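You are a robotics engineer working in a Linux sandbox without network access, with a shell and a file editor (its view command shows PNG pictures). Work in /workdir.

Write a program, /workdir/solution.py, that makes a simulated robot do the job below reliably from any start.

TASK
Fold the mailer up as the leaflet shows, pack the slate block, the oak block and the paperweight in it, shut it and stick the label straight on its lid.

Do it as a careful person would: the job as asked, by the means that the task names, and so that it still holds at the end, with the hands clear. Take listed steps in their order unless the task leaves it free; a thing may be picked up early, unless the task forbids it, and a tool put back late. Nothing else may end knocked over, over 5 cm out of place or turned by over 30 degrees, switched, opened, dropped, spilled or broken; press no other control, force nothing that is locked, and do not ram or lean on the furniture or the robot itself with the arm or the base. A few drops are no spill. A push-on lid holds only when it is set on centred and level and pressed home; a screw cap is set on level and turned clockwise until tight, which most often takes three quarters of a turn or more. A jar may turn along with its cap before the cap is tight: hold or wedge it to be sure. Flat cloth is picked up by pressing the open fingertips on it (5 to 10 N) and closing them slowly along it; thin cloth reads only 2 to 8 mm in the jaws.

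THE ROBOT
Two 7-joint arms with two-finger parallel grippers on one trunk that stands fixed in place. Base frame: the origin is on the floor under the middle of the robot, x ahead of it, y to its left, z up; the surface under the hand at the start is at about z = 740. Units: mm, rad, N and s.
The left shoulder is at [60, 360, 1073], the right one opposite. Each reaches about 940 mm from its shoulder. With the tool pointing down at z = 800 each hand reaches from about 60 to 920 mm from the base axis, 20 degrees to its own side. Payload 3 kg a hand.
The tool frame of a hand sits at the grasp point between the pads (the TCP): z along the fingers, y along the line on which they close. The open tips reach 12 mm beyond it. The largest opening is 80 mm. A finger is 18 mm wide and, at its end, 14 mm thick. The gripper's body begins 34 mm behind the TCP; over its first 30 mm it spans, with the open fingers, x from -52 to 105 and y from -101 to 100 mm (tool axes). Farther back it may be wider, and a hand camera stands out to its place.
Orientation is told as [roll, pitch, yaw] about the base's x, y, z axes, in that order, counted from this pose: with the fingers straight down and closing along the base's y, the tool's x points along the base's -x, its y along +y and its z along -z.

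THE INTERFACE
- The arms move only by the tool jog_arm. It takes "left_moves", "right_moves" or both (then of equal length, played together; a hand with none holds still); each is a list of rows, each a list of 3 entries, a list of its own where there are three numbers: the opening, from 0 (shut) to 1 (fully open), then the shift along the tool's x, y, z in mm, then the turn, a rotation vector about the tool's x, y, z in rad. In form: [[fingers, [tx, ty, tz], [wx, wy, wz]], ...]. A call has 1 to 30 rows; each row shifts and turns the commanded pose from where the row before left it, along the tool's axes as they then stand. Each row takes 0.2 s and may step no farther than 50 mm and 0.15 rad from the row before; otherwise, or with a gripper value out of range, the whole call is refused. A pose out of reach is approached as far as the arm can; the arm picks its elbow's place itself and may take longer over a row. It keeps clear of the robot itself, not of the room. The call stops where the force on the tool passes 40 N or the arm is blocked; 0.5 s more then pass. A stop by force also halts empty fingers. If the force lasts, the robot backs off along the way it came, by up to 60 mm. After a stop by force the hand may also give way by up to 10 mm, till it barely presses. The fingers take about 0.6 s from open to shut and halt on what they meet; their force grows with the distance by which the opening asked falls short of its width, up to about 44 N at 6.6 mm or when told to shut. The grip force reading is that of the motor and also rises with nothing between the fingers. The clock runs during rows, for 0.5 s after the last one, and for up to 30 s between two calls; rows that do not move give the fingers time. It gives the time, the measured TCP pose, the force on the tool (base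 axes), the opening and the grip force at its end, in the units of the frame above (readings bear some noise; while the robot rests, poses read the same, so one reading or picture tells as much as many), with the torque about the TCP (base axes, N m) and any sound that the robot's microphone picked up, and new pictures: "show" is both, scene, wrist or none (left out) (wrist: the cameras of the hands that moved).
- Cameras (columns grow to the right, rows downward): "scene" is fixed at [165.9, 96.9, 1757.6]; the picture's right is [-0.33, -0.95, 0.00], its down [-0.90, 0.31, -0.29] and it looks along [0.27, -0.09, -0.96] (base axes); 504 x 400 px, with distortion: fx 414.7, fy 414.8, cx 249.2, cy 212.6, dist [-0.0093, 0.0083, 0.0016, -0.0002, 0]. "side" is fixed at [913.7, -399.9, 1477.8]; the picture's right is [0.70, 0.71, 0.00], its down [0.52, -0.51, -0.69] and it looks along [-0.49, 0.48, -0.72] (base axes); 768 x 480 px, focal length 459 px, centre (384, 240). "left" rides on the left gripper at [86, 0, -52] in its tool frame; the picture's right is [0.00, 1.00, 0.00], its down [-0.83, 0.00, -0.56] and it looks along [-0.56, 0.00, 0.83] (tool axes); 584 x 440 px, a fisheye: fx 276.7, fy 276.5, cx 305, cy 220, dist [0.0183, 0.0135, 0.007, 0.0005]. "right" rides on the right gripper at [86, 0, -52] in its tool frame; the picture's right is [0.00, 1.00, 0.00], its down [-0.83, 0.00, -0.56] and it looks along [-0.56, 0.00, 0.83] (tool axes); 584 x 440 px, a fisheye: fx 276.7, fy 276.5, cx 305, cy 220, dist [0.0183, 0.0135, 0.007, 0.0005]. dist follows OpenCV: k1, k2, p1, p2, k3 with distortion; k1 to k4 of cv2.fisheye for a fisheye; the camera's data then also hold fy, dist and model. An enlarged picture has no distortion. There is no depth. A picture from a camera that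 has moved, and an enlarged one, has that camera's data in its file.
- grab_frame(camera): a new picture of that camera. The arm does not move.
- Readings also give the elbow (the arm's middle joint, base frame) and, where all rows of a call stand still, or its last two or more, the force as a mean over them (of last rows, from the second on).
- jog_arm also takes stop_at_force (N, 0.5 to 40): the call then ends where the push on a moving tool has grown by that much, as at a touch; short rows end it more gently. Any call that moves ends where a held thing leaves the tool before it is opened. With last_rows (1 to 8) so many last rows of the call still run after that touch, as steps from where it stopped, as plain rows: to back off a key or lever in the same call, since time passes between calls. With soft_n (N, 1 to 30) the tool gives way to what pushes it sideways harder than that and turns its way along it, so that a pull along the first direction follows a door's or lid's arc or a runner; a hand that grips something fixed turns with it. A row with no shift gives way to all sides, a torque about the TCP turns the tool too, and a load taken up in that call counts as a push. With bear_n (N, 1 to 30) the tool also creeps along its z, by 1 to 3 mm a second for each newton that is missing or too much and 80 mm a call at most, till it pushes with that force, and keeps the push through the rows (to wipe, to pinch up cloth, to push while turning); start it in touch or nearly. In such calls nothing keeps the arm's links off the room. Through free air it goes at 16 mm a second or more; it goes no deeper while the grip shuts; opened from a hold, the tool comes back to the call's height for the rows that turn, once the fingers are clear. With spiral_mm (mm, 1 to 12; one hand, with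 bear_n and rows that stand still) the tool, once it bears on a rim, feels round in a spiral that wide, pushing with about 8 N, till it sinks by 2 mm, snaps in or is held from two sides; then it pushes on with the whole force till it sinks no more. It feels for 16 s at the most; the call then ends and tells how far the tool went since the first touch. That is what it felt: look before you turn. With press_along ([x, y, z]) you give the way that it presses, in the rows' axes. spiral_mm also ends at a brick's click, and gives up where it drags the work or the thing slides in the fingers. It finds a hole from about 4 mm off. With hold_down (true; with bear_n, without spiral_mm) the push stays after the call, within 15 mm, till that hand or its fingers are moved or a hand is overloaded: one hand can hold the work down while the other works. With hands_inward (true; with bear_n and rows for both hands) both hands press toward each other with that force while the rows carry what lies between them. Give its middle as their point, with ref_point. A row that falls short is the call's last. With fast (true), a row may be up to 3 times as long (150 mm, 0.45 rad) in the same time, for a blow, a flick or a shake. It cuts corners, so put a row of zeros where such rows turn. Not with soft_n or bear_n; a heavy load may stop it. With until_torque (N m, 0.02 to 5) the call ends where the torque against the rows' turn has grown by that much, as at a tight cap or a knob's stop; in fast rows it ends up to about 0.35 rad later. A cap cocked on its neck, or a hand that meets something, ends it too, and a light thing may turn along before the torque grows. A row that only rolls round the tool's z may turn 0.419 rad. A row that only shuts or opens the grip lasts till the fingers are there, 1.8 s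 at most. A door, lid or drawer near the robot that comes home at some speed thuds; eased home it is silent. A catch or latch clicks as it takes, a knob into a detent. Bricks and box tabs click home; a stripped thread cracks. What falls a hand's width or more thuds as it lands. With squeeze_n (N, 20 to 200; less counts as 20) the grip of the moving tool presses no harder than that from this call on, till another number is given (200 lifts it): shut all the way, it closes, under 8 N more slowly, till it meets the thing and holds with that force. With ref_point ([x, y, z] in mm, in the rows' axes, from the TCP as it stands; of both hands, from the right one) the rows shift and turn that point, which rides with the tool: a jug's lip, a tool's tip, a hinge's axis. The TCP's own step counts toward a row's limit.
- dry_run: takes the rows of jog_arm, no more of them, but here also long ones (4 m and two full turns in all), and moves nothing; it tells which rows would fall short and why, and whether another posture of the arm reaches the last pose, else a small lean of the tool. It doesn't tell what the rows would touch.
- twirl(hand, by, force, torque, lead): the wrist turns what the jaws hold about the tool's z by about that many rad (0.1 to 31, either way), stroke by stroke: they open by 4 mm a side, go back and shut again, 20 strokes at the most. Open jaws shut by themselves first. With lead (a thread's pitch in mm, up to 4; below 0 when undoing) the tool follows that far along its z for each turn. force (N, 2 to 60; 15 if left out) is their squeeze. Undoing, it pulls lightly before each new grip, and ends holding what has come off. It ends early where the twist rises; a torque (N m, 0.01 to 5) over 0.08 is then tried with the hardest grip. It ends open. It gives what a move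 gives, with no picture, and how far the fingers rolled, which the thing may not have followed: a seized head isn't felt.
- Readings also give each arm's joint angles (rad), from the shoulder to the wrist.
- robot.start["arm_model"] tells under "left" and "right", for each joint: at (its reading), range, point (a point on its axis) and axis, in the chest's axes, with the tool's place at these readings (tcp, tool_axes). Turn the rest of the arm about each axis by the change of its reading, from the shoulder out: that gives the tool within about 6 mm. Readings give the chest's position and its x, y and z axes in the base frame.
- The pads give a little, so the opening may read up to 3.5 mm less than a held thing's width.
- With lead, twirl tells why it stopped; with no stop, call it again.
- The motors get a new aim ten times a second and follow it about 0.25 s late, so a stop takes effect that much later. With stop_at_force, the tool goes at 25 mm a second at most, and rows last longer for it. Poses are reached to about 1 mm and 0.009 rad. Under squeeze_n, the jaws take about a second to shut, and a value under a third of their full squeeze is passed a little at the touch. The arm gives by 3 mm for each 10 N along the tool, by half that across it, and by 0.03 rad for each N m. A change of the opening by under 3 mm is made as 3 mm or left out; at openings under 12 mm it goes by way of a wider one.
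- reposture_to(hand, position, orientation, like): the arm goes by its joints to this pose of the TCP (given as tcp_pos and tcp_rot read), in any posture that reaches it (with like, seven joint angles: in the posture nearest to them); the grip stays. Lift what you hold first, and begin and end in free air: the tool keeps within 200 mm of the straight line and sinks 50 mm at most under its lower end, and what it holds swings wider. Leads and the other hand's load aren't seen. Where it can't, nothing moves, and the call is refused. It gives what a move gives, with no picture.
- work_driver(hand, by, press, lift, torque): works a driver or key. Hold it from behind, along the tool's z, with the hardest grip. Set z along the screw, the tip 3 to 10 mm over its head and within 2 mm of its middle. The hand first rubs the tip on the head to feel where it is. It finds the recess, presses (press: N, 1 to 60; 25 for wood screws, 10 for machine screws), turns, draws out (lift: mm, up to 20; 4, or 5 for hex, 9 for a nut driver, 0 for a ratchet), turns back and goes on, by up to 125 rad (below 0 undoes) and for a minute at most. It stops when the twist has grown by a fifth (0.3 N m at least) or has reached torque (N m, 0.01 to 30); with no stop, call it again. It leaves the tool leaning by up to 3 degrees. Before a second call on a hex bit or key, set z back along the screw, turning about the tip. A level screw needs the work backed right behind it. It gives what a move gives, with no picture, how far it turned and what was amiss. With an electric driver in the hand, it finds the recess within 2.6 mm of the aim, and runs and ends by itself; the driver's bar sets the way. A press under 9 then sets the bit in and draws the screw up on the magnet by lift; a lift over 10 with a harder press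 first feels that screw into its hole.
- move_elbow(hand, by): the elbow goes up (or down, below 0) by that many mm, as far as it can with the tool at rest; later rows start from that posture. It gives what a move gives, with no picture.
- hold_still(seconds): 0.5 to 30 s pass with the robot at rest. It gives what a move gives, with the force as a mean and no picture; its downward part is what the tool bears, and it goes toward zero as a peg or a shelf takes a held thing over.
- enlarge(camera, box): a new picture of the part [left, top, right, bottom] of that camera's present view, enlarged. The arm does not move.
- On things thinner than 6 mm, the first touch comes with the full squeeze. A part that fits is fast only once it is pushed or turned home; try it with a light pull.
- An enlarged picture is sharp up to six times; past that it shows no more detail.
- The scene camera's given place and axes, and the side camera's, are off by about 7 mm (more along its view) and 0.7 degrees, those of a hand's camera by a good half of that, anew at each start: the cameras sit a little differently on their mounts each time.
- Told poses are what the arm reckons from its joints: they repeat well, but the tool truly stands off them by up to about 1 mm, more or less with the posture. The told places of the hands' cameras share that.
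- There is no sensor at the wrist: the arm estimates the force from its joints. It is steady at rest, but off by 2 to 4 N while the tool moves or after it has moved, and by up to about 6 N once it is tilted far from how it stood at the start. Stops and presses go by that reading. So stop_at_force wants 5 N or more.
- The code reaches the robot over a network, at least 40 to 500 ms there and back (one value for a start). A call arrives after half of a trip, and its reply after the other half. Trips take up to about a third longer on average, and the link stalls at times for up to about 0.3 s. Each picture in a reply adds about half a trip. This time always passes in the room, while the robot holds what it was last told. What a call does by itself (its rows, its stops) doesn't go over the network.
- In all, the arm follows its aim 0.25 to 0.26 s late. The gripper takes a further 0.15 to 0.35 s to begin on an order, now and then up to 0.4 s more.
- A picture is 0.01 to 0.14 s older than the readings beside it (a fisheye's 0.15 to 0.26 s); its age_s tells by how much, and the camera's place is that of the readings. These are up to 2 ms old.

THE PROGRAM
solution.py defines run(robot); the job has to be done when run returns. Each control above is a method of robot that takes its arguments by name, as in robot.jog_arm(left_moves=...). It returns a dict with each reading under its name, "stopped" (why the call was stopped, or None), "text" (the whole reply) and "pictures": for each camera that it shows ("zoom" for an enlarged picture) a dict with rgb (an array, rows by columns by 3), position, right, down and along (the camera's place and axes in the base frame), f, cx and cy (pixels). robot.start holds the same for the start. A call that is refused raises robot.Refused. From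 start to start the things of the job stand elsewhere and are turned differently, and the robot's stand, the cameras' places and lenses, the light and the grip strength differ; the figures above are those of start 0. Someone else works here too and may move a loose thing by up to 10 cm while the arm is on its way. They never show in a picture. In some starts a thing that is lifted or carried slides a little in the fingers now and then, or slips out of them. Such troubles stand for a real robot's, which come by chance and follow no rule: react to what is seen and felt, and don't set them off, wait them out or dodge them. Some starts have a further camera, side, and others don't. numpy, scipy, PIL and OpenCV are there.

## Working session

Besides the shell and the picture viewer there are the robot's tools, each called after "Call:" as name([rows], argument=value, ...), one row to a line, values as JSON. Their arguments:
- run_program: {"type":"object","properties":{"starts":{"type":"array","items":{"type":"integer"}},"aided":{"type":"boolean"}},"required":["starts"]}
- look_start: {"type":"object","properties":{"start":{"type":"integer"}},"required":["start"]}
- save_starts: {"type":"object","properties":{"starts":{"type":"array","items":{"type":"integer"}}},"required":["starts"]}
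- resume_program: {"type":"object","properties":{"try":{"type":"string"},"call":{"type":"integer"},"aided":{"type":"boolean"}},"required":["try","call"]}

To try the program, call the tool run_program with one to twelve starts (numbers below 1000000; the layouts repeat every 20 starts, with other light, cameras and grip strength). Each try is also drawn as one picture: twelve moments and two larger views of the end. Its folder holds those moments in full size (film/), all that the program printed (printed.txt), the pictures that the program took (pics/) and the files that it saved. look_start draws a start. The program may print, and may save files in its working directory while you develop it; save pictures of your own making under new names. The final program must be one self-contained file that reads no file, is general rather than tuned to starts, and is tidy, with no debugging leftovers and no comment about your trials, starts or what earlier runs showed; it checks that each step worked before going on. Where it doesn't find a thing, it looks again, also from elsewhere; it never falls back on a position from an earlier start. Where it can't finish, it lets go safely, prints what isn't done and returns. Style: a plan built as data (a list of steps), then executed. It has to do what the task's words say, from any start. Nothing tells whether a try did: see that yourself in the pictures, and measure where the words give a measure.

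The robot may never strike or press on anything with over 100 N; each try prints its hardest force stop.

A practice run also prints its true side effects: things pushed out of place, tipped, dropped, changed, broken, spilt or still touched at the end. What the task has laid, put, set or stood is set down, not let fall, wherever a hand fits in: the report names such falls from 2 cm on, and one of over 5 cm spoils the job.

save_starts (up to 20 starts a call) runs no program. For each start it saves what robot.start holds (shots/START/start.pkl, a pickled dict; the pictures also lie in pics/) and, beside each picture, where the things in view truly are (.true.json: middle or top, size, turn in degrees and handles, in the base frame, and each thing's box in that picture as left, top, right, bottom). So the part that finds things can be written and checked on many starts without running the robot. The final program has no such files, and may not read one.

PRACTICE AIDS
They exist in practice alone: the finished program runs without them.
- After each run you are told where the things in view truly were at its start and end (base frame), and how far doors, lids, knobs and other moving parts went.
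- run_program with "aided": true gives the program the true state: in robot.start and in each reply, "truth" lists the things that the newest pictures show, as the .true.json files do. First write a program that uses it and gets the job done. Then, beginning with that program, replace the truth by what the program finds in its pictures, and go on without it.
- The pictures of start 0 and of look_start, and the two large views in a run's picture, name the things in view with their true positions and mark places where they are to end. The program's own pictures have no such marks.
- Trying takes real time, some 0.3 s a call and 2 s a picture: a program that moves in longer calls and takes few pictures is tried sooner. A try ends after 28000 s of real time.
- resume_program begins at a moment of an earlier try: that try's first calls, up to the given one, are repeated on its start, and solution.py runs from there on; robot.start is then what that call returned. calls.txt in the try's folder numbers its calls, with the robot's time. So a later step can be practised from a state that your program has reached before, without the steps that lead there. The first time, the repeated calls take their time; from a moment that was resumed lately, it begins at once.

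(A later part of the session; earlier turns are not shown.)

```bash
cd /workdir; cat src/10_geo* src/15_model* src/20_steps*
```

```text
from collections import Counter, namedtuple
from contextlib import suppress
from copy import copy
from dataclasses import dataclass, replace
from functools import partial
from itertools import product

import cv2
import numpy as np
from scipy.optimize import least_squares
from scipy.spatial import cKDTree
from scipy.spatial.transform import Rotation

X, Y, Z = np.eye(3)
HANDS = ('left', 'right')
TABLE = 740.
FULL = 80.                      # the jaws' largest opening
DOWN = np.diag([-1., 1., -1.])  # the tool's axes at zero roll, pitch and yaw


class Setback(Exception):
    """A step did not do what it was meant to do."""


class Mishap(Setback):
    """A setback that says nothing against the way that was tried: a thing slipped or was moved."""


# ================================================================ geometry
# Lengths are in mm and angles in degrees. A pose is (position, tool axes, opening of the jaws).

def vec(*v):
    return np.array(v, float)


def unit(v):
    return np.asarray(v, float) / np.linalg.norm(v)


def cross_matrix(v):
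    return np.array([[0, -v[2], v[1]], [v[2], 0, -v[0]], [-v[1], v[0], 0]])


def rot(axis, degrees):
    K, angle = cross_matrix(unit(axis)), np.radians(degrees)
    return np.eye(3) + np.sin(angle) * K + (1 - np.cos(angle)) * K @ K


def wrapped(angle, period=360):
    return (angle + period / 2) % period - period / 2


def level_grid(xs, ys, z):
    return np.stack(np.broadcast_arrays(xs[:, None], ys[None], np.float64(TABLE + z)), -1)


def attitude(camera, lean=0., towards=0.):
    """Tool axes of a hand that points down with its camera at the bearing `camera`, and then has
    its wrist leant by `lean` towards the bearing `towards` (counted from x to y)."""
    return rot(rot(Z, towards) @ Y, lean) @ rot(Z, camera + 180) @ DOWN


def shifted(pose, x=0., y=0., z=0.):
    return pose[0] + vec(x, y, z), pose[1], pose[2]


def backed(pose, distance):
    return pose[0] - distance * pose[1][:, 2], pose[1], pose[2]


def opened(pose, opening):
    return pose[0], pose[1], opening


def twist(start, goal):
    return Rotation.from_matrix(start[1].T @ goal[1]).as_rotvec()


def part_way(start, goal, share):
    return start[0] + share * (goal[0] - start[0]), start[1] @ Rotation.from_rotvec(share * twist(start, goal)).as_matrix(), goal[2]


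def mirrored(pose):
    return pose[0] * (-1, 1, 1), np.diag([-1, 1, 1]) @ pose[1] @ np.diag([1, -1, 1]), pose[2]


class Place:
    """Where a thing stands on the table. With side = -1, poses in its frame are mirrored in x."""

    def __init__(self, x, y, yaw, side=1, lean=0):
        self.x, self.y, self.yaw, self.side = x, y, yaw, side
        self.origin, self.axes = vec(x, y, TABLE), rot(Z, yaw) @ rot(X, -lean) * (side, 1, 1)

    def seen_from(self, side):
        return Place(self.x, self.y, self.yaw, side)

    def points(self, local):
        return self.origin + np.asarray(local) @ self.axes.T

    def local(self, points):
        return (np.asarray(points) - self.origin) @ self.axes

    def pose(self, local):
        return self.points(local[0]), self.axes @ local[1] * (1, self.side, 1), local[2]

    def local_pose(self, pose):
        return self.local(pose[0]), self.axes.T @ pose[1] * (1, self.side, 1), pose[2]

    def towards(self, other, share):
        return Place(self.x + share * (other.x - self.x), self.y + share * (other.y - self.y),
                     self.yaw + share * self.turn_to(other), self.side)

    def distance(self, other):
        return np.hypot(other.x - self.x, other.y - self.y)

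    def turn_to(self, other, period=360):
        return wrapped(other.yaw - self.yaw, period)


BASE = Place(0, 0, 0)


# ---------------------------------------------------------------- the fingers

def finger_towards(R, direction):
    return 1 if R[:, 1] @ direction > 0 else -1


def support(R, points, push):
    """How far ahead, along `push`, the foremost of these points of the tool lies."""
    return (np.array(points, float) @ R.T @ push).max() * push


def tip_at(point, push, R, opening=0., finger=0):
    """The pose whose fingertip (+1 or -1; 0 for both) pushes on a face at `point`."""
    ys = (finger * opening / 2, finger * (opening / 2 + 14)) if finger else (-opening / 2 - 14, opening / 2 + 14)
    corners = np.array([(x, y, 12.) for x in (-8.7, 8.7) for y in ys])
    middle = corners.mean(0)
    return point - support(R, corners - middle, push) - R @ middle, R, opening


# ---------------------------------------------------------------- the mailer
# Its frame: x along the long walls, y towards the lid, z up from the table.

BOARD = 3.
FRONT_EDGE, LID_EDGE, TUCK_EDGE, FLAP_EDGE = -118.3, 218., 280., 232.5


def make_panels():
    """name: (parent, a point on the crease, the crease's axis, the outline on the flat blank)"""
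    def whole(*half):
        return list(half) + [(-x, y) for x, y in half[::-1]]

    panels = {
        'floor': (None, (0, 0), X, whole((93.3, -51.5), (93.3, 51.5))),
        'front': ('floor', (0, -51.5), -X, whole((90, -51.5), (90, -118.3), (11, -118.3), (9, -112.5), (4, -108.3))),
        'back': ('floor', (0, 51.5), X, whole((90, 51.5), (90, 118.3))),
        'lid': ('back', (0, 118.3), X, whole((82, 118.3), (82, 218))),
        'tuck': ('lid', (0, 218), X, whole((77.5, 218), (77.5, 260), (74, 270), (62, 279), (53, 280))),
    }
    ear = [(90, 54.7), (132.5, 54.7), (137.5, 59.5), (137.5, 100), (112, 115), (90, 115.5)]
    wing = [(82, 121), (96, 126), (108, 132), (119, 141), (130, 153), (140, 165.5), (140, 192), (82, 213)]
    for s in (1, -1):
        for name, parent, crease, outline in (
                ('front ear', 'front', 90, [(x, -y) for x, y in ear]),
                ('back ear', 'back', 90, ear),
                ('outer', 'floor', 93.3, [(93.3, -53), (160.3, -53), (160.3, 53), (93.3, 53)]),
                ('rim', ('outer', s), 160.3, [(160.3, -50), (167.1, -50), (167.1, 50), (160.3, 50)]),
                ('inner', ('rim', s), 167.1, [(167.1, -48.5), (232.5, -45.3), (232.5, 45.3), (167.1, 48.5)]),
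                ('wing', 'lid', 82, wing)):
            panels[name, s] = (parent, (s * crease, 0), -s * Y, [(s * x, y) for x, y in outline])
    return panels


PANELS = make_panels()


def panel_frame(name, angles):
    """(R, t) that takes points of the flat blank on this panel to where they are once folded."""
    parent, point, axis, _ = PANELS[name]
    if parent is None:
        return np.eye(3), np.zeros(3)
    R, t = panel_frame(parent, angles)
    if not angles.get(name):
        return R, t
    turn, pivot = rot(axis, angles[name]), vec(*point, BOARD / 2)
    return R @ turn, t + R @ (pivot - turn @ pivot)


def on_panel(name, angles, x, y, z=0.):
    R, t = panel_frame(name, angles)
    return t + R @ vec(x, y, z)


def panel_normal(name, angles):
    return panel_frame(name, angles)[0][:, 2]


def along_outline(outline, spacing):
    corners = np.array(outline, float)
    return np.vstack([np.linspace(a, b, 1 + int(np.linalg.norm(b - a) / spacing), endpoint=False)
                      for a, b in zip(corners, np.roll(corners, -1, 0))])


def mailer_points(angles):
    """A coarse cloud of points on the mailer, in its own frame."""
    clouds = []
    for name, (_, _, _, outline) in PANELS.items():
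        R, t = panel_frame(name, angles)
        flat = along_outline(outline, 35)
        flat = np.vstack([flat, (flat[::2] + flat.mean(0)) / 2])
        clouds.append(np.c_[flat, np.full(len(flat), BOARD / 2)] @ R.T + t)
    return np.vstack(clouds)


def mirrored_angles(angles, side):
    return {(name[0], name[1] * side) if isinstance(name, tuple) else name: angle for name, angle in angles.items()}


# ---------------------------------------------------------------- the other things

BLOCKS = {'slate block': (70, 34, 16), 'oak block': (56, 44, 16), 'paperweight': (52, 40, 18)}
LABEL_WIDTH, LABEL_LENGTH, FEEDER_TOP = 60., 85., 75.
TABLE_WIDTH, LEAFLET_LEAN = 890., 27.


def rectangle(length, width):
    return np.array([(1, 1), (-1, 1), (-1, -1), (1, -1)]) * (length / 2, width / 2)


def block_box(name, place):
    length, width, height = BLOCKS[name]
    return place, (-length / 2, -width / 2, 0), (length / 2, width / 2, height)


@dataclass
class World:
    """What is known of the table and of the things on it."""
    mailer: Place
    angles: dict        # how far each panel is folded
    blocks: dict        # the places of those that are not yet packed
    feeder: Place       # of the label on it, whose free end points along -y
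    edge: float         # x of the table's near edge
    bench: float        # y of the table's right edge, beside the bench
    leaflet: Place      # of the middle of its foot, in the plane of the leaning sheet
    latched: tuple = ()     # the ends at which a tab has clicked home
    filled: float = 0.      # how much of the mailer's floor is seen to be covered (mm²)
    peeled: tuple = None    # while the label is carried: the hand, and the side and the slew of its grip
    label: Place = None     # once it lies on the lid
    pressed: bool = False   # whether the label has been pressed on

    def folded(self, angles):
        return replace(self, angles={**self.angles, **angles})

    def with_latched(self, end):
        square = {(panel, end): 90 for panel in ('front ear', 'back ear', 'outer', 'rim', 'inner')}
        return replace(self.folded({**square, 'front': 89, 'back': 89}), latched=tuple({*self.latched, end}))

    def locked(self, end):
        return end in self.latched and self.angles['outer', end] > 75

    def is_fast(self, hinge):
        """Whether a locked side wall holds this hinge."""
        if isinstance(hinge, tuple):
            return hinge[0] != 'wing' and hinge[1] in self.latched
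        return hinge in ('front', 'back') and bool(self.latched)

    def carries_label(self, hand):
        return bool(self.peeled) and self.peeled[0] == hand

    def is_in_mailer(self, place):
        return len(self.latched) == 2 and (abs(self.mailer.local(place.origin)[:2]) < (90, 50)).all()

    def fixtures(self):
        """Boxes round the wall, the bench and what stands on it, the leaflet, the feeder, the robot's stand and its mast."""
        far = 2000
        return [(BASE, (-far, self.bench + TABLE_WIDTH, -far), (far, far, far)),
                (BASE, (self.edge - 20, -far, -far), (far, self.bench - 22, 125)),
                (BASE, (self.edge + 380, -far, 0), (far, self.bench - 30, 240)),
                (self.leaflet, (-235, -12, 0), (235, 200, 315)),
                (self.feeder, (-60, -18, 0), (60, 100, FEEDER_TOP)),
                (BASE, (-far, -far, -far), (165, far, 15)),
                (BASE, (-190, -20, -far), (-150, 20, far))]


# ================================================================ a model of the arms and the room

class Linkage:
    """Kinematics of one arm, for many postures (rows of joint angles) at a time."""

    # Balls that cover the hand, in the tool's frame: x, y, z and radius.
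    HAND = np.array([(0, 0, z, 46) for z in (-245, -210, -175, -140)]
                    + [(0, y, -62, 28) for y in np.linspace(-75, 75, 7)]
                    + [(93, 0, -60, 20), (74, 0, -73, 14), (54, 0, -87, 14), (-32, 0, -62, 22)]
                    + [(0, y, z, 14) for y in (-47, 47) for z in (-2, -22)], float)
    SHOULDERS = np.array([(0, y, -88, 34) for y in (-72, -40, 40, 72)], float)

    def __init__(self, start, hand):
        model, chest = start['arm_model'][hand], vec(*start['chest position'])
        self.at, self.range = np.array(model['at']), np.array(model['range'])
        self.points = np.array(model['point']) + chest
        self.axes = np.array([unit(axis) for axis in model['axis']])
        self.crosses = [cross_matrix(axis) for axis in self.axes]
        self.tcp, self.tool = np.array(model['tcp']) + chest, np.array(model['tool_axes']).T
        self.handedness = 1 if hand == 'right' else -1
        self.rest = vec(0, -.3, 0, 2.55, 0, .87, 0)
        self.seeds = np.random.default_rng(0).uniform([-2, -1.2, -2.4, 1.2, -2, 0, -3], [2, 1.2, 2.4, 2.8, 2, 2.4, 1.5], (70, 7))

    def forward(self, q):
        R, t = np.tile(np.eye(3), (len(q), 1, 1)), np.zeros((len(q), 3))
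        points, axes = np.empty((2, len(q), 7, 3))
        sines, cosines = np.sin(q - self.at)[:, :, None, None], np.cos(q - self.at)[:, :, None, None]
        for i, K in enumerate(self.crosses):
            points[:, i], axes[:, i] = R @ self.points[i] + t, R @ self.axes[i]
            R = R @ (np.eye(3) + sines[:, i] * K + (1 - cosines[:, i]) * (K @ K))
            t = points[:, i] - R @ self.points[i]
        return R @ self.tcp + t, R @ self.tool, points, axes

    def tool_pose(self, posture):
        tcp, tool = self.forward(posture[None])[:2]
        return tcp[0], tool[0]

    @staticmethod
    def jacobian(tcp, points, axes):
        return np.concatenate([np.cross(axes, tcp[:, None] - points) / 300, axes], 2)

    def agility(self, q):
        """How far the postures are from singular ones, near which the arm may swing unforeseeably."""
        tcp, _, points, axes = self.forward(q)
        J = self.jacobian(tcp, points, axes)
        return np.sqrt(abs(np.linalg.eigvalsh(J.transpose(0, 2, 1) @ J)[:, 0]))

    def follow(self, q, p, R, rounds=2):
        """The postures after the least change that takes the tool to a pose, and how far they miss it."""
        for _ in range(rounds):
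            tcp, tool, points, axes = self.forward(q)
            error = np.c_[(p - tcp) / 300, Rotation.from_matrix(R @ tool.transpose(0, 2, 1)).as_rotvec()]
            J = self.jacobian(tcp, points, axes)
            change = (J @ np.linalg.solve(J.transpose(0, 2, 1) @ J + 1e-3 * np.eye(6), error[:, :, None]))[:, :, 0]
            q = q + change / np.maximum(1, abs(change).max(1, keepdims=True) / .5)
        return q, 300 * np.linalg.norm(error, axis=1)

    def postures(self, p, R, known):
        """Postures of many kinds that reach a pose, the one next to `known` first."""
        q = np.vstack([known, self.rest, self.seeds])
        for _ in range(18):
            q, miss = self.follow(np.clip(q, *self.range.T), p, R, 1)
        found = []
        for candidate in q[(miss < 2) & (self.slack(q) > .05)]:
            if all(abs(candidate - other).max() > .25 for other in found):
                found.append(candidate)
        return np.array(found).reshape(-1, 7)

    def slack(self, q):
        """How far the joints are from their ends, and the elbow from being straight (rad)."""
        return np.minimum(np.minimum(q - self.range[:, 0], self.range[:, 1] - q).min(-1), q[..., 3] - .55)

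    def way(self, start, ends, count):
        """Postures on the ways from one to each of several others: straight in the joints, but with the tool kept up."""
        q = np.linspace(start, ends, count).reshape(-1, 7)
        lowest = np.tile(np.minimum(self.forward(ends)[0][:, 2], self.tool_pose(start)[0][2]), count)
        for _ in range(2):
            tcp, _, points, axes = self.forward(q)
            rise = np.cross(axes, tcp[:, None] - points)[..., 2]
            q = q + rise * (np.maximum(lowest - tcp[:, 2], 0) / (rise ** 2).sum(1))[:, None]
        return q.reshape(count, -1, 7)

    def wander(self, way):
        """How far the tool strays from the straight line on a way through postures, and how far it sinks below its ends."""
        tcps = self.forward(way.reshape(-1, 7))[0].reshape(*way.shape[:-1], 3)
        astray = np.linalg.norm(tcps - np.linspace(tcps[0], tcps[-1], len(tcps)), axis=-1).max(0)
        return astray, np.minimum(tcps[0], tcps[-1])[..., 2] - tcps[..., 2].min(0)

    def stations(self, start, end):
        """Postures on the way between two, so close together that the controller takes no other way."""
        for count in range(1, 7):
            stops = self.way(start, end[None], count + 1)[:, 0]
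            astray, sink = self.wander(np.linspace(stops[:-1], stops[1:], 9))
            if astray.max() < 130 and sink.max() < 25 and abs(end - start).max() < 1.3 * count:
                break
        return stops[1:-1]

    def balls(self, q):
        """Balls (x, y, z, radius) that cover the arm: 7 on its pillar and upper arm, 17 on the forearm, then the hand."""
        tcp, tool, points, axes = self.forward(q)
        shoulder, elbow, wrist, hub = points[:, 1], points[:, 3], points[:, 4], self.handedness * axes[:, 5]
        back = axes[:, 4] * np.sign((axes[:, 4] * (elbow - wrist)).sum(1, keepdims=True))
        rods = [(shoulder - 280 * Z, shoulder, 75, 4), (.7 * shoulder + .3 * points[:, 2], points[:, 2], 62, 3),
                (elbow - 55 * axes[:, 3], elbow + 55 * axes[:, 3], 58, 3), (wrist + 210 * back, elbow, 60, 4),
                (wrist + 90 * hub + 30 * back, wrist + 50 * hub + 200 * back, 36, 5),
                (wrist, wrist + 80 * hub, 52, 3), (wrist, tcp - 207 * tool[:, :, 2], 48, 2)]
        centres = [np.linspace(a, b, count, axis=1) for a, b, _, count in rods]
        centres.append(tcp[:, None] + self.HAND[:, :3] @ tool.transpose(0, 2, 1))
        radii = np.r_[np.repeat([rod[2] for rod in rods], [rod[3] for rod in rods]), self.HAND[:, 3]]
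        return np.dstack([np.concatenate(centres, 1), np.broadcast_to(radii, (len(q), len(radii)))])


PILLAR, UPPER_ARM, FOREARM, ARM, HAND, FINGERS = slice(0, 4), slice(0, 7), slice(7, 24), slice(0, 24), slice(24, None), slice(-4, None)


def as_balls(points):
    return np.c_[points, np.zeros(len(points))]


def gap(a, b):
    """The least gap between two sets of balls, for each posture."""
    a, b = (np.float32(balls - (500, 0, 900, 0)) for balls in (a, b))
    p, q = a[..., :3], np.swapaxes(b[..., :3], -1, -2)
    squares = (p * p).sum(-1, keepdims=True) + (q * q).sum(-2, keepdims=True) - 2 * p @ q
    return (np.sqrt(abs(squares)) - a[..., :, None, 3] - b[..., None, :, 3]).min((-1, -2))


def gap_between_arms(a, b):
    """How near the hands come to each other at the work is settled by the poses, so it counts only high above it."""
    aloft = np.maximum(a[..., FINGERS, 2].mean(-1), b[..., FINGERS, 2].mean(-1)) > TABLE + 290
    hands = np.where(aloft, gap(a[..., HAND, :], b[..., HAND, :]) + 10, np.inf)
    return np.min([gap(a[..., ARM, :], b), gap(a[..., HAND, :], b[..., ARM, :]), hands], 0)


def clearance(balls, boxes):
    """The least gap between balls and upright boxes (place, lower corner, upper corner)."""
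    least = np.full(balls.shape[:-2], 999.)
    for place, lower, upper in boxes:
        local = place.local(balls[..., :3])
        beyond = np.maximum(np.subtract(lower, local), local - upper)
        outside = np.linalg.norm(np.maximum(beyond, 0), axis=-1) + np.minimum(beyond.max(-1), 0)
        least = np.minimum(least, (outside - balls[..., 3]).min(-1))
    return least


def cloud_clearance(balls, cloud):
    gaps = np.full(balls.shape[:-1], 999.)
    near = np.linalg.norm(np.maximum(np.maximum(cloud.mins - balls[..., :3], balls[..., :3] - cloud.maxes), 0), axis=-1) < 130
    gaps[near] = cloud.query(balls[near][:, :3])[0] - balls[near][:, 3]
    return gaps.min(-1)


# ================================================================ the steps that plans are made of

Within = namedtuple('Within', 'place')              # the poses of the next steps are in this frame
Aloof = namedtuple('Aloof', 'place load')           # the same, while the hands and their load (balls) keep off the mailer
Reach = namedtuple('Reach', 'hand pose height')     # up to that height, across in a chosen posture, and down
Move = namedtuple('Move', 'paths speed options')    # {hand: poses} in step, at `speed` mm a row
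Touch = namedtuple('Touch', 'hand pose')            # feels for the height of what lies under the pose
Press = namedtuple('Press', 'hand force')           # after a Touch, pushes with this force vector
Wait = namedtuple('Wait', 'seconds')
Call = namedtuple('Call', 'function')               # function(job) senses, corrects or raises Setback
PutBack = namedtuple('PutBack', 'hand steps')       # from here on, how this hand sets its load down after a setback
Expect = namedtuple('Expect', 'world')              # the work is over, and this is what it should have led to


def move(hand, poses, speed, **options):
    return Move({hand: poses if isinstance(poses, list) else [poses]}, speed, options)


def note(**facts):
    """A step that records something about the world which the pictures would not show."""
    return Call(lambda job: setattr(job, 'world', replace(job.world, **facts)))


def raised_to(pose, height):
    return vec(*pose[0][:2], max(pose[0][2], TABLE + height)), pose[1], pose[2]


def in_step(now, paths, length, angle):
    """Cuts the paths of one hand or both into rows: a list of {hand: pose}."""
    rows, now = [], {hand: now[hand] for hand in paths}
    for i in range(max(map(len, paths.values()))):
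        goals = {hand: path[min(i, len(path) - 1)] for hand, path in paths.items()}
        count = max(max(np.linalg.norm(goal[0] - now[hand][0]) / length, np.linalg.norm(twist(now[hand], goal)) / angle)
                    for hand, goal in goals.items())
        count = max(1, int(np.ceil(count - 1e-6)))
        rows += [{hand: part_way(now[hand], goal, share) for hand, goal in goals.items()} for share in np.arange(1, count + 1) / count]
        now = goals
    return rows


class Rehearsal:
    """Plays steps on the model of the arms. Chooses the posture in which each Reach arrives, and
    tells the least margin (mm) that is then kept to the room, the other arm and the joints' ends."""

    ENOUGH = 45.

    def __init__(self, steps, aims):
        self.frames, self.legs = [dict(aims)], [[hand, None, 0] for hand in HANDS]
        self.loads, place, now = {}, Within(BASE), dict(aims)
        for index, step in enumerate(steps):
            first = len(self.frames)
            if isinstance(step, (Within, Aloof)):
                place = step
            elif isinstance(step, Move):
                self.play(now, {hand: [place.place.pose(pose) for pose in path] for hand, path in step.paths.items()})
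            elif isinstance(step, Touch):
                self.play(now, {step.hand: [place.place.pose(step.pose)]})
            elif isinstance(step, Reach):
                goal = place.place.pose(step.pose)
                self.play(now, {step.hand: [raised_to(now[step.hand], step.height)]})
                self.frames.append(dict(now))
                now[step.hand], first = raised_to(goal, step.height), len(self.frames)
                self.legs.append([step.hand, index, first])
                self.frames.append(dict(now))
                self.play(now, {step.hand: [goal]})
            if isinstance(place, Aloof):
                self.loads.update({id(pose): place.load for frame in self.frames[first:] for pose in frame.values()})
        self.frames.append(dict(now))

    def play(self, now, paths):
        for row in in_step(now, paths, 50, .2):
            now.update(row)
            last = self.frames[-1]
            if any(np.linalg.norm(now[h][0] - last[h][0]) > 22 or abs(now[h][1] - last[h][1]).max() > .1 for h in row):
                self.frames.append(dict(now))

    def hand_balls(self):
        """Balls that cover all the room which the hands take up on their way, and which of them are to keep off the mailer."""
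        poses = {id(pose): pose for hand, index, first in self.legs if index is not None for pose in self.poses_of(hand, first)}
        swept = []
        for key, (p, R, opening) in poses.items():
            balls = np.vstack([*self.loads.get(key, ()), Linkage.SHOULDERS, Linkage.HAND])
            balls[FINGERS, 1] *= (opening / 2 + 7) / 47
            swept.append(np.c_[p + balls[:, :3] @ R.T, balls[:, 3]])
        return np.vstack(swept), np.repeat([key in self.loads for key in poses], list(map(len, swept)))

    def poses_of(self, hand, first):
        end = min([start for h, _, start in self.legs if h == hand and start > first] + [len(self.frames)])
        return [frame[hand] for frame in self.frames[first:end]]

    @staticmethod
    def own_margin(linkage, q, boxes, cloud, with_hand=False):
        balls = linkage.balls(q.reshape(-1, 7)).reshape(*q.shape[:-1], -1, 4)
        outer = balls[..., FOREARM.start:, :] if with_hand else balls[..., FOREARM, :]
        cramped = (q[..., 3] > 2.65) & (-linkage.handedness * q[..., 4] > 1.1)      # the controller then wants more room
        wrist = balls[..., FOREARM.stop - 5:, :]
        margins = [200 * linkage.slack(q), clearance(outer, boxes), cloud_clearance(outer, cloud),
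                   (outer[..., 2] - outer[..., 3]).min(-1) - TABLE, gap(balls[..., UPPER_ARM, :], wrist) - 20,
                   np.where(cramped, gap(balls[..., PILLAR, :], wrist) - 90, np.inf)]
        return np.min(margins, (0, 1)), balls

    def try_leg(self, linkage, starts, poses, boxes, cloud):
        """The best few of these postures: their margins, and their joints and balls at each pose."""
        q, track, strain, last = starts, [], np.zeros(len(starts)), None
        for pose in poses:
            if pose is not last:
                after, miss = linkage.follow(q, *pose[:2])
                strain = np.maximum(strain, np.maximum(abs(after - q).max(1) / .7, miss / 25))
                q, last = after, pose
                track.append(q)
        margins, balls = self.own_margin(linkage, np.array(track), boxes, cloud)
        agility = linkage.agility(np.vstack(track)).reshape(len(track), -1).min(0)
        margins = np.min([margins, 80 * (1 - strain), 300 * (agility - .07)], 0)
        times = np.cumsum([a is not b for a, b in zip(poses, [None] + poses)]) - 1
        best = np.argsort(abs(starts - linkage.rest)[:, :6].sum(1) - np.minimum(margins, self.ENOUGH))[:12]
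        return margins[best], np.array(track)[times][:, best], balls[times][:, best]

    def choose(self, linkages, joints, boxes, cloud, at_least=-np.inf):
        """Returns the margin, and the posture for each Reach by its place in the list of steps."""
        options, balls = [], {hand: np.zeros((len(self.frames), HAND.start + len(Linkage.HAND), 4)) for hand in HANDS}
        for hand, index, first in self.legs:
            poses, linkage = self.poses_of(hand, first), linkages[hand]
            starts = joints[hand][None] if index is None else linkage.postures(*poses[0][:2], joints[hand])
            if not len(starts):
                return -999., None
            options.append(self.try_leg(linkage, starts, poses, boxes, cloud))
            if index is not None and options[-1][0].max() < at_least:
                return options[-1][0].max(), None
            balls[hand][first:first + len(poses)] = options[-1][2][:, 0]
        for _ in range(2):
            least, postures, now = np.inf, {}, dict(joints)
            for (hand, index, first), (margins, track, swept) in zip(self.legs, options):
                other = balls[HANDS[hand == 'left']][first:first + len(track), None]
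                margins, effort = np.minimum(margins, gap_between_arms(swept, other).min(0) - 15), 0
                if index is not None:
                    way = linkages[hand].way(now[hand], track[0], 10)
                    free, passing = self.own_margin(linkages[hand], way[1:-1], boxes, cloud, with_hand=True)
                    astray = linkages[hand].wander(way)[0]
                    margins = np.min([margins, free, gap(passing, other[:1]).min(0) - 15, (300 - astray) / 2], 0)
                    effort = abs(track[0] - now[hand]).sum(1) + abs(track[0] - linkages[hand].rest)[:, :6].sum(1)
                best = np.argmax(np.minimum(margins, self.ENOUGH) - effort)
                postures[index], now[hand] = track[0, best], track[-1, best]
                balls[hand][first:first + len(track)] = swept[:, best]
                if index is not None or len(track) > 1 and abs(track[-1] - track[0]).max() > .3:
                    least = min(least, margins[best])
        return least, postures
```

```bash
cd /workdir; cat src/25_arms* src/50_plan*
```

```text
# ================================================================ moving the arms

class Arms:
    """Moves the hands through poses given in the base frame, and keeps the latest readings."""

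    def __init__(self, robot):
        self.robot, self.last = robot, robot.start
        self.aim = {hand: (*self.pose(hand), FULL if self.width(hand) > 78 else self.width(hand)) for hand in HANDS}
        self.heard = ''

    def pose(self, hand):
        return vec(*self.last[hand + '_tcp_pos']), Rotation.from_euler('xyz', self.last[hand + '_tcp_rot']).as_matrix() @ DOWN

    def push(self, hand):
        return -vec(*self.last[hand + '_wrist_force'])

    def width(self, hand):
        return self.last[hand + '_gripper_width']

    def holds(self, hand):
        return self.aim[hand][2] == 0 and self.width(hand) > .8

    def joints(self):
        return {hand: vec(*self.last[hand + '_joint angles']) for hand in HANDS}

    def call(self, name, **arguments):
        try:
            self.last = {**self.last, **getattr(self.robot, name)(**arguments)}
        except self.robot.Refused as refusal:
            raise Setback(f'{name} was refused: {refusal}')
        self.heard += ' '.join(line for line in self.last['text'].split('\n') if 'heard' in line)

    def take_pose_as_aim(self, *hands):
        for hand in hands:
            self.aim[hand] = (*self.pose(hand), self.aim[hand][2])

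    def go(self, paths, speed=45., turn=.145, **options):
        """Plays the paths. Returns whether a touch that was asked for ended them."""
        rows = in_step(self.aim, paths, speed, turn)
        while rows:
            moves = {hand + '_moves': [] for hand in paths}
            for row in rows[:30]:
                for hand, (p, R, opening) in row.items():
                    start, axes, _ = self.aim[hand]
                    moves[hand + '_moves'].append([float(np.clip(opening / FULL, 0, 1)), (axes.T @ (p - start)).tolist(),
                                                   Rotation.from_matrix(axes.T @ R).as_rotvec().tolist()])
                self.aim.update(row)
            self.call('jog_arm', **moves, **options)
            stop = self.last['stopped']
            if stop or 'out of reach' in self.last['text']:
                self.take_pose_as_aim(*paths)
                if stop and 'as much as was asked' in stop:
                    return True
                if not stop or 'left the tool' not in stop:
                    raise Setback(stop or 'a pose was out of reach')
                if not all(path[-1][2] == 0 for path in paths.values()):
                    return self.go({hand: path[-1:] for hand, path in paths.items()}, speed, turn, **options)
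                raise Mishap('the jaws lost what they held')
            rows = rows[30:]
        return False

    def swing(self, hand, pose, posture):
        """Goes by the joints to a pose in free air."""
        angles = Rotation.from_matrix(pose[1] @ DOWN).as_euler('xyz')
        self.call('reposture_to', hand=hand, position=pose[0].tolist(), orientation=angles.tolist(), like=posture.tolist())
        if self.last['stopped'] or np.linalg.norm(self.pose(hand)[0] - pose[0]) > 5:
            self.take_pose_as_aim(hand)
            raise Setback(self.last['stopped'] or 'a pose was not reached')
        self.aim[hand] = (*pose[:2], self.aim[hand][2])


# ================================================================ the job, as a list of tasks

Task = namedtuple('Task', 'name done build ways result')    # build(world, **way) gives its steps
Stage = namedtuple('Stage', 'site tasks')                   # done in one place, best near `site`: x, and y from the bench
Plan = namedtuple('Plan', 'name way margin steps postures reach outcome')


def fold(name, done, build, ways, result):
    def in_place(world, side, **way):
        return [Within(world.mailer.seen_from(side)), *build(mirrored_angles(world.angles, side), **way)]
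    return Task(name, done, in_place, ways, lambda world: world.folded(result))


def past(least, *panels):
    return lambda world: all(world.angles[panel] >= least for panel in panels)


def at_end(*ends):
    """The hand on the side of that end works there, and the other one holds."""
    return [dict(side=end, holder=HANDS[end < 0], worker=HANDS[end > 0]) for end in ends]


def any_way(**choices):
    return [dict(side=side, holder=holder, worker=worker, **dict(zip(choices, values)))
            for values in product(*choices.values()) for side in (1, -1) for holder, worker in (HANDS, HANDS[::-1])]


def grasps(*cameras):
    return [dict(hand=hand, camera=camera, height=height) for height in CARRY for hand in HANDS[::-1] for camera in cameras]


def side_wall(name, end):
    ears, outer = [('front ear', end), ('back ear', end)], ('outer', end)
    roll = fold(f'roll the {name} side in', lambda world: world.locked(end), roll_side, at_end(end), {})
    return [fold(f'fold the {name} ears in', lambda world: past(68, *ears)(world) or past(22, outer)(world), fold_ears, at_end(end),
                 dict.fromkeys(ears, 87)),
            fold(f'raise the {name} side', past(22, outer), raise_side, at_end(end), {outer: 38}),
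            roll._replace(result=lambda world: world.with_latched(end))]


def packing(name):
    def without(world):
        return replace(world, blocks={other: place for other, place in world.blocks.items() if other != name})
    return Task(f'pack the {name}', lambda world: name not in world.blocks, partial(pack_block, name=name), grasps(0, 180), without)


WINGS = ('wing', 1), ('wing', -1)

JOB = [
    Stage(None, [
        fold('loosen the front wall', past(7, 'front'), loosen_front, any_way(turn=(0, 25, -25)), {'front': 14}),
        fold('raise the front wall', past(68, 'front'), raise_front, any_way(turn=(0, 25), skew=(1, -1)), {'front': 82})]),
    Stage((460, 350), [
        fold('raise the back wall', past(55, 'back'), raise_back, at_end(1, -1), {'back': 78})]),
    Stage((475, 425), side_wall('right', 1)),
    Stage((490, 385), side_wall('left', -1)),
    Stage((490, 385), [
        *map(packing, BLOCKS),
        fold('crease the tuck', past(25, 'tuck'), crease_tuck,
             [dict(side=1, holder='right', worker='left'), dict(side=-1, holder='left', worker='right')], {'tuck': 42}),
        fold('crease the lid', past(17, 'lid'), crease_lid,
             [dict(side=1, worker='left'), dict(side=-1, worker='right')], {'lid': 35, 'tuck': 36}),
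        fold('crease the left wing', past(20, WINGS[1]), crease_wing, at_end(-1), {WINGS[1]: 34, 'lid': 28}),
        fold('crease the right wing', past(20, WINGS[0]), crease_wing, at_end(1), {WINGS[0]: 34, 'lid': 26}),
        fold('put the wings in', past(75, *WINGS), put_wings_in, at_end(1), {**dict.fromkeys(WINGS, 88), 'lid': 39, 'tuck': 40}),
        fold('shut the lid', past(85, 'lid'), shut_lid, at_end(-1, 1), {'lid': 91, 'tuck': 90}),
        Task('lay the label on', lambda world: world.label, stick_label,
             any_way(steep=(0, 18), slew=(0, 22, -22, 45, -45), skew=(25, 45, 0)), lambda world: replace(world, label=world.mailer, peeled=None)),
        Task('press the label down', lambda world: world.label and world.pressed, press_label,
             [dict(hand=hand, bearing=bearing) for bearing in (-90, -65, -115, 90, 65, 115) for hand in HANDS],
             lambda world: replace(world, pressed=True))]),
]


# ================================================================ choosing where and how to do a task

def lookout(hand, target, roll=0):
    """A pose, clear of the work, from which the hand's camera sees the target."""
    position = REST[hand][0]
    away = position[:2] - (target.x, target.y)
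    bearing = np.degrees(np.arctan2(away[1], away[0]))
    slant = np.degrees(np.arctan2(np.linalg.norm(away) + 86, position[2] + 30))
    return position, attitude(bearing + roll, max(0, slant - 27), bearing), FULL


MARGINS, COSTS = (-60, 4, 16), (332, 12, 0)     # what it counts against a site that a task there has so small a margin (mm)


def shortfall(plans):
    return sum(np.interp(plan.margin, MARGINS, COSTS) for plan in plans)


class Planner:
    GOOD = 20.      # a margin, in mm, that leaves nothing to be wished

    def __init__(self, arms, linkages):
        self.arms, self.linkages = arms, linkages
        self.accepted = {}          # for each run of tasks, by its last, the shortfall at the best site that was found
        self.chosen = {}            # for each task, its site and how many tasks are to be done there
        self.known = {}             # for each task, the best way last found and its margin
        self.refusals = Counter()   # for each task, how often it has ruled out a site
        self.regrasped = Counter()  # for each block, how often it was set down anew for a better grasp
        self.failures = []          # task, way and where the mailer stood

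    def distrust(self, plan, world):
        self.failures.append((plan.name, plan.way, world.mailer))
        self.chosen.clear()

    def rehearse(self, world, task, way, at_least):
        outcome = task.result(world)
        steps = task.build(world, **way)
        used = {step.hand for step in steps if isinstance(step, Reach)}
        steps += [Expect(outcome), Within(BASE), *[Reach(hand, lookout(hand, outcome.mailer), HIGH) for hand in HANDS if hand in used]]
        failed = sum((name, tried) == (task.name, str(way)) and site.distance(world.mailer) < 40 for name, tried, site in self.failures)
        rehearsal, fixtures, doubt = Rehearsal(steps, self.arms.aim), world.fixtures(), 10 * failed + way.get('height', 0) / 40 + way.get('steep', 0) / 1.3
        (reach, aloof), cloud = rehearsal.hand_balls(), cKDTree(world.mailer.points(mailer_points(world.angles)))
        margin, postures = min(clearance(reach, fixtures) + 8, self.GOOD + 5), None
        if aloof.any():
            margin = min(margin, cloud_clearance(reach[aloof], cloud) + 6)
        if margin - doubt > at_least:
            arm_margin, postures = rehearsal.choose(self.linkages, self.arms.joints(), fixtures, cloud, at_least + doubt)
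            margin = min(margin, arm_margin)
        return Plan(task.name, str(way), margin - doubt, steps, postures, reach, outcome)

    def best_way(self, world, task, at_least=-60.):
        """The first way of doing a task that keeps a good margin, or else the best one; None if none is above `at_least`.
        The way that was best before is tried first, and is kept if what limits it has not changed."""
        best, (known_way, known_margin) = None, self.known.get(task.name, (None, np.inf))
        for way in sorted(task.ways, key=lambda way: str(way) != known_way):
            plan = self.rehearse(world, task, way, at_least)
            if plan.postures and plan.margin > at_least:
                best, at_least = plan, plan.margin + 1
                self.known[task.name] = plan.way, plan.margin
            if plan.way == known_way and abs(plan.margin - known_margin) < .1 or best and best.margin > self.GOOD + 3:
                break
        return best

    def all_in_turn(self, world, tasks, allowed):
        """Plans for these tasks, or None if their shortfall is more than is allowed. Those that were tight before are tried first."""
        worlds, plans = [world], {}
        for task in tasks:
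            worlds.append(task.result(worlds[-1]))
        for task, before in sorted(zip(tasks, worlds), key=lambda pair: -self.refusals[pair[0].name]):
            at_least = np.interp(allowed - shortfall(plans.values()), COSTS[::-1], MARGINS[::-1])
            plan = plans[task.name] = self.best_way(before, task, at_least)
            if not plan:
                self.refusals[task.name] += 1
                return None
        return [plans[task.name] for task in tasks]

    @staticmethod
    def free_room(world, places):
        """The least room round the mailer in these places, where its floor has to be on the table."""
        points, floor = mailer_points(world.angles), np.c_[rectangle(186, 103), np.zeros(4)]
        outline = np.vstack([place.points(points) for place in places])
        nearest = min(place.points(floor)[:, 0].min() for place in places)
        return min(clearance(as_balls(outline), world.fixtures()), nearest - world.edge)

    def sites(self, world, stage):
        """Places with room for the mailer: close together near the stage's site, and sparser further off."""
        x, y = max(stage.site[0], world.edge + 75), world.bench + stage.site[1]
        offsets = sorted(product(range(-120, 151, 30), range(-180, 91, 30), range(-24, 25, 12)),
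                         key=lambda offset: np.linalg.norm(np.multiply(offset, (1, 1.2, 5))))
        sites = [Place(x + dx, y + dy, turn - 90) for dx, dy, turn in offsets]
        sites = [site for site in sites if self.free_room(world, [site]) > 15]
        return (sites[:30] + sites[30::3])[:100]

    def route(self, world, goal):
        """Places through which the mailer can be drawn to the goal."""
        def through(*places):
            legs = zip(places, places[1:])
            return [a.towards(b, share) for a, b in legs
                    for share in np.linspace(0, 1, 2 + int(max(a.distance(b) / 25, abs(a.turn_to(b)) / 7)))[1:]]

        start = world.mailer
        needed = min(15, self.free_room(world, [start]) - 1)
        ways = [through(start, goal)]
        if self.free_room(world, ways[0]) < needed:
            middle = start.towards(goal, .5)
            ways += [through(start, Place(middle.x + dx, middle.y + dy, start.towards(goal, share).yaw), goal)
                     for dx, dy, share in product(range(-100, 101, 50), range(-100, 101, 50), (0, .5, 1))]
        return max(ways, key=lambda way: min(self.free_room(world, way), needed) - .1 * len(way))

    def best_site(self, world, stage, tasks):
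        """Where these tasks can best be done in turn, and their least margin there."""
        site, plans = world.mailer, self.all_in_turn(world, tasks, COSTS[0])
        least = shortfall(plans) + max(0, -self.free_room(world, [site])) if plans else COSTS[0]
        if least > self.accepted.get(tasks[-1].name, 0) + 10:
            least -= 8
            for tried, other in enumerate(self.sites(world, stage)):
                if least <= .4 * tried:
                    break
                there = self.all_in_turn(replace(world, mailer=other), tasks, least)
                if there:
                    site, plans, least = other, there, shortfall(there)
            self.accepted[tasks[-1].name] = least
        return site, min(plan.margin for plan in plans) if plans else MARGINS[0]

    def choose_site(self, world, stage, tasks):
        """Where the mailer is to stand for the first of these tasks and, if one place serves them all, for the others; and their plans there."""
        def is_movable(state):
            return stage.site and state.angles['lid'] < 15

        name = tasks[0].name
        if is_movable(world) and name not in self.chosen:
            site, margin = self.best_site(world, stage, tasks)
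            if margin < MARGINS[1] and len(tasks) > 1 and is_movable(tasks[0].result(world)):
                tasks = tasks[:1]
                site = self.best_site(world, stage, tasks)[0]
            self.chosen[name] = site, len(tasks)
        site, count = self.chosen[name] if is_movable(world) else (world.mailer, 1)
        if site.distance(world.mailer) < 8 and abs(site.turn_to(world.mailer)) < 4:
            site = world.mailer
        there = replace(world, mailer=site)
        return site, self.all_in_turn(there, tasks[:count], COSTS[0]) or self.all_in_turn(there, tasks[:1], COSTS[0])

    @staticmethod
    def room_for(world, places, plans):
        """Balls that cover the room which the mailer and the hands need close above the table."""
        points = mailer_points(world.angles)
        balls = np.vstack([np.empty((0, 4))] + [as_balls(place.points(points)) for place in places]
                          + [plan.reach for plan in plans if len(plan.outcome.blocks) == len(world.blocks)])
        return balls[balls[:, 2] - balls[:, 3] < TABLE + 35]

    def parking(self, world, name, needed, wanted):
        """A plan that takes a block out of the room that is needed next and, if it can, of that wanted later."""
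        def stretch(points, shoulder):
            return np.maximum(0, abs(np.linalg.norm(points[..., :2] - shoulder, axis=-1) - 560) - 180)

        others, here = [block_box(*other) for other in world.blocks.items() if other[0] != name], world.blocks[name].origin
        spots = level_grid(np.arange(world.edge + 55, world.leaflet.x, 25), world.bench + np.arange(60, TABLE_WIDTH, 25), 10).reshape(-1, 3)
        balls = np.c_[spots, np.full(len(spots), 40)][:, None]
        spots, balls = (values[(gap(balls, needed) > 15) & (clearance(balls, others) > 0)] for values in (spots, balls))
        merits = (np.clip(gap(balls, wanted), -10, 25) + 3 * np.minimum(clearance(balls, others), 25)
                  + 1.5 * np.minimum(clearance(balls, world.fixtures()), 85) - .1 * np.linalg.norm(spots - here, axis=1)
                  + .3 * np.minimum(np.linalg.norm(spots - world.mailer.origin, axis=1), 330)
                  - .6 * np.minimum(*[stretch(spots, shoulder) + stretch(here, shoulder) for shoulder in ((60, -360), (60, 360))]))
        best = None
        for tried in range(min(16, len(spots))):
            point = spots[merits.argmax()]
            merits -= np.interp(np.linalg.norm(spots - point, axis=1), [0, 10, 100], [999, 30, 0])
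            for camera, spot in product((0, 90), turned_about(point, (0, 90))):
                task = Task(f'move the {name} aside', None, partial(park_block, name=name, spot=spot), grasps(camera, camera + 180),
                            lambda before: replace(before, blocks={**before.blocks, name: spot}))
                best = self.best_way(world, task, best.margin + 2 if best else -20) or best
                if best and best.margin >= self.GOOD - 5 - tried:
                    return best
        return best

    def regrasping(self, world):
        """A plan that sets a block down anew if, where it lies, it is hard to take the way it is packed."""
        room = self.room_for(world, [world.mailer], [])
        for name in world.blocks:
            taking = self.best_way(world, Task(f'take the {name}', None, partial(take_block, name=name), grasps(0, 180), replace))
            margin = taking.margin if taking else MARGINS[0]
            plan = margin < 3 and self.regrasped[name] < 3 and self.parking(world, name, room, room)
            if plan and plan.margin > margin + 8:
                self.regrasped[name] += 1
                return plan
        return None

    def next_plan(self, world, stage):
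        """What to do next for this stage: clear a block away, slide the mailer, or its next task."""
        tasks = [task for task in stage.tasks if not task.done(world)]
        regrasping = stage is JOB[-1] and self.regrasping(world)
        if regrasping:
            return regrasping
        site, plans = self.choose_site(world, stage, tasks)
        way = [world.mailer]
        if plans and site is not world.mailer:
            way += self.route(world, site)
            ways = [dict(side=side, holder=holder) for side, holder in ((1, 'left'), (-1, 'right'), (1, 'right'), (-1, 'left'))]
            plans.insert(0, self.best_way(world, Task('slide the mailer', None, partial(slide, way=way[1:]), ways,
                                                      lambda before: replace(before, mailer=site))))
        if not plans or not plans[0]:
            return None
        needed = self.room_for(world, way if len(way) > 1 else [], plans if len(way) > 1 or not stage.site else plans[:1])
        for name, place in world.blocks.items():
            if len(needed) and clearance(needed, [block_box(name, place)]) < (8 if len(way) == 1 else 14):
                parking = self.parking(world, name, needed, np.vstack([needed, self.room_for(world, way[-1:], plans)]))
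                if parking:
                    return parking
        return plans[0]
```

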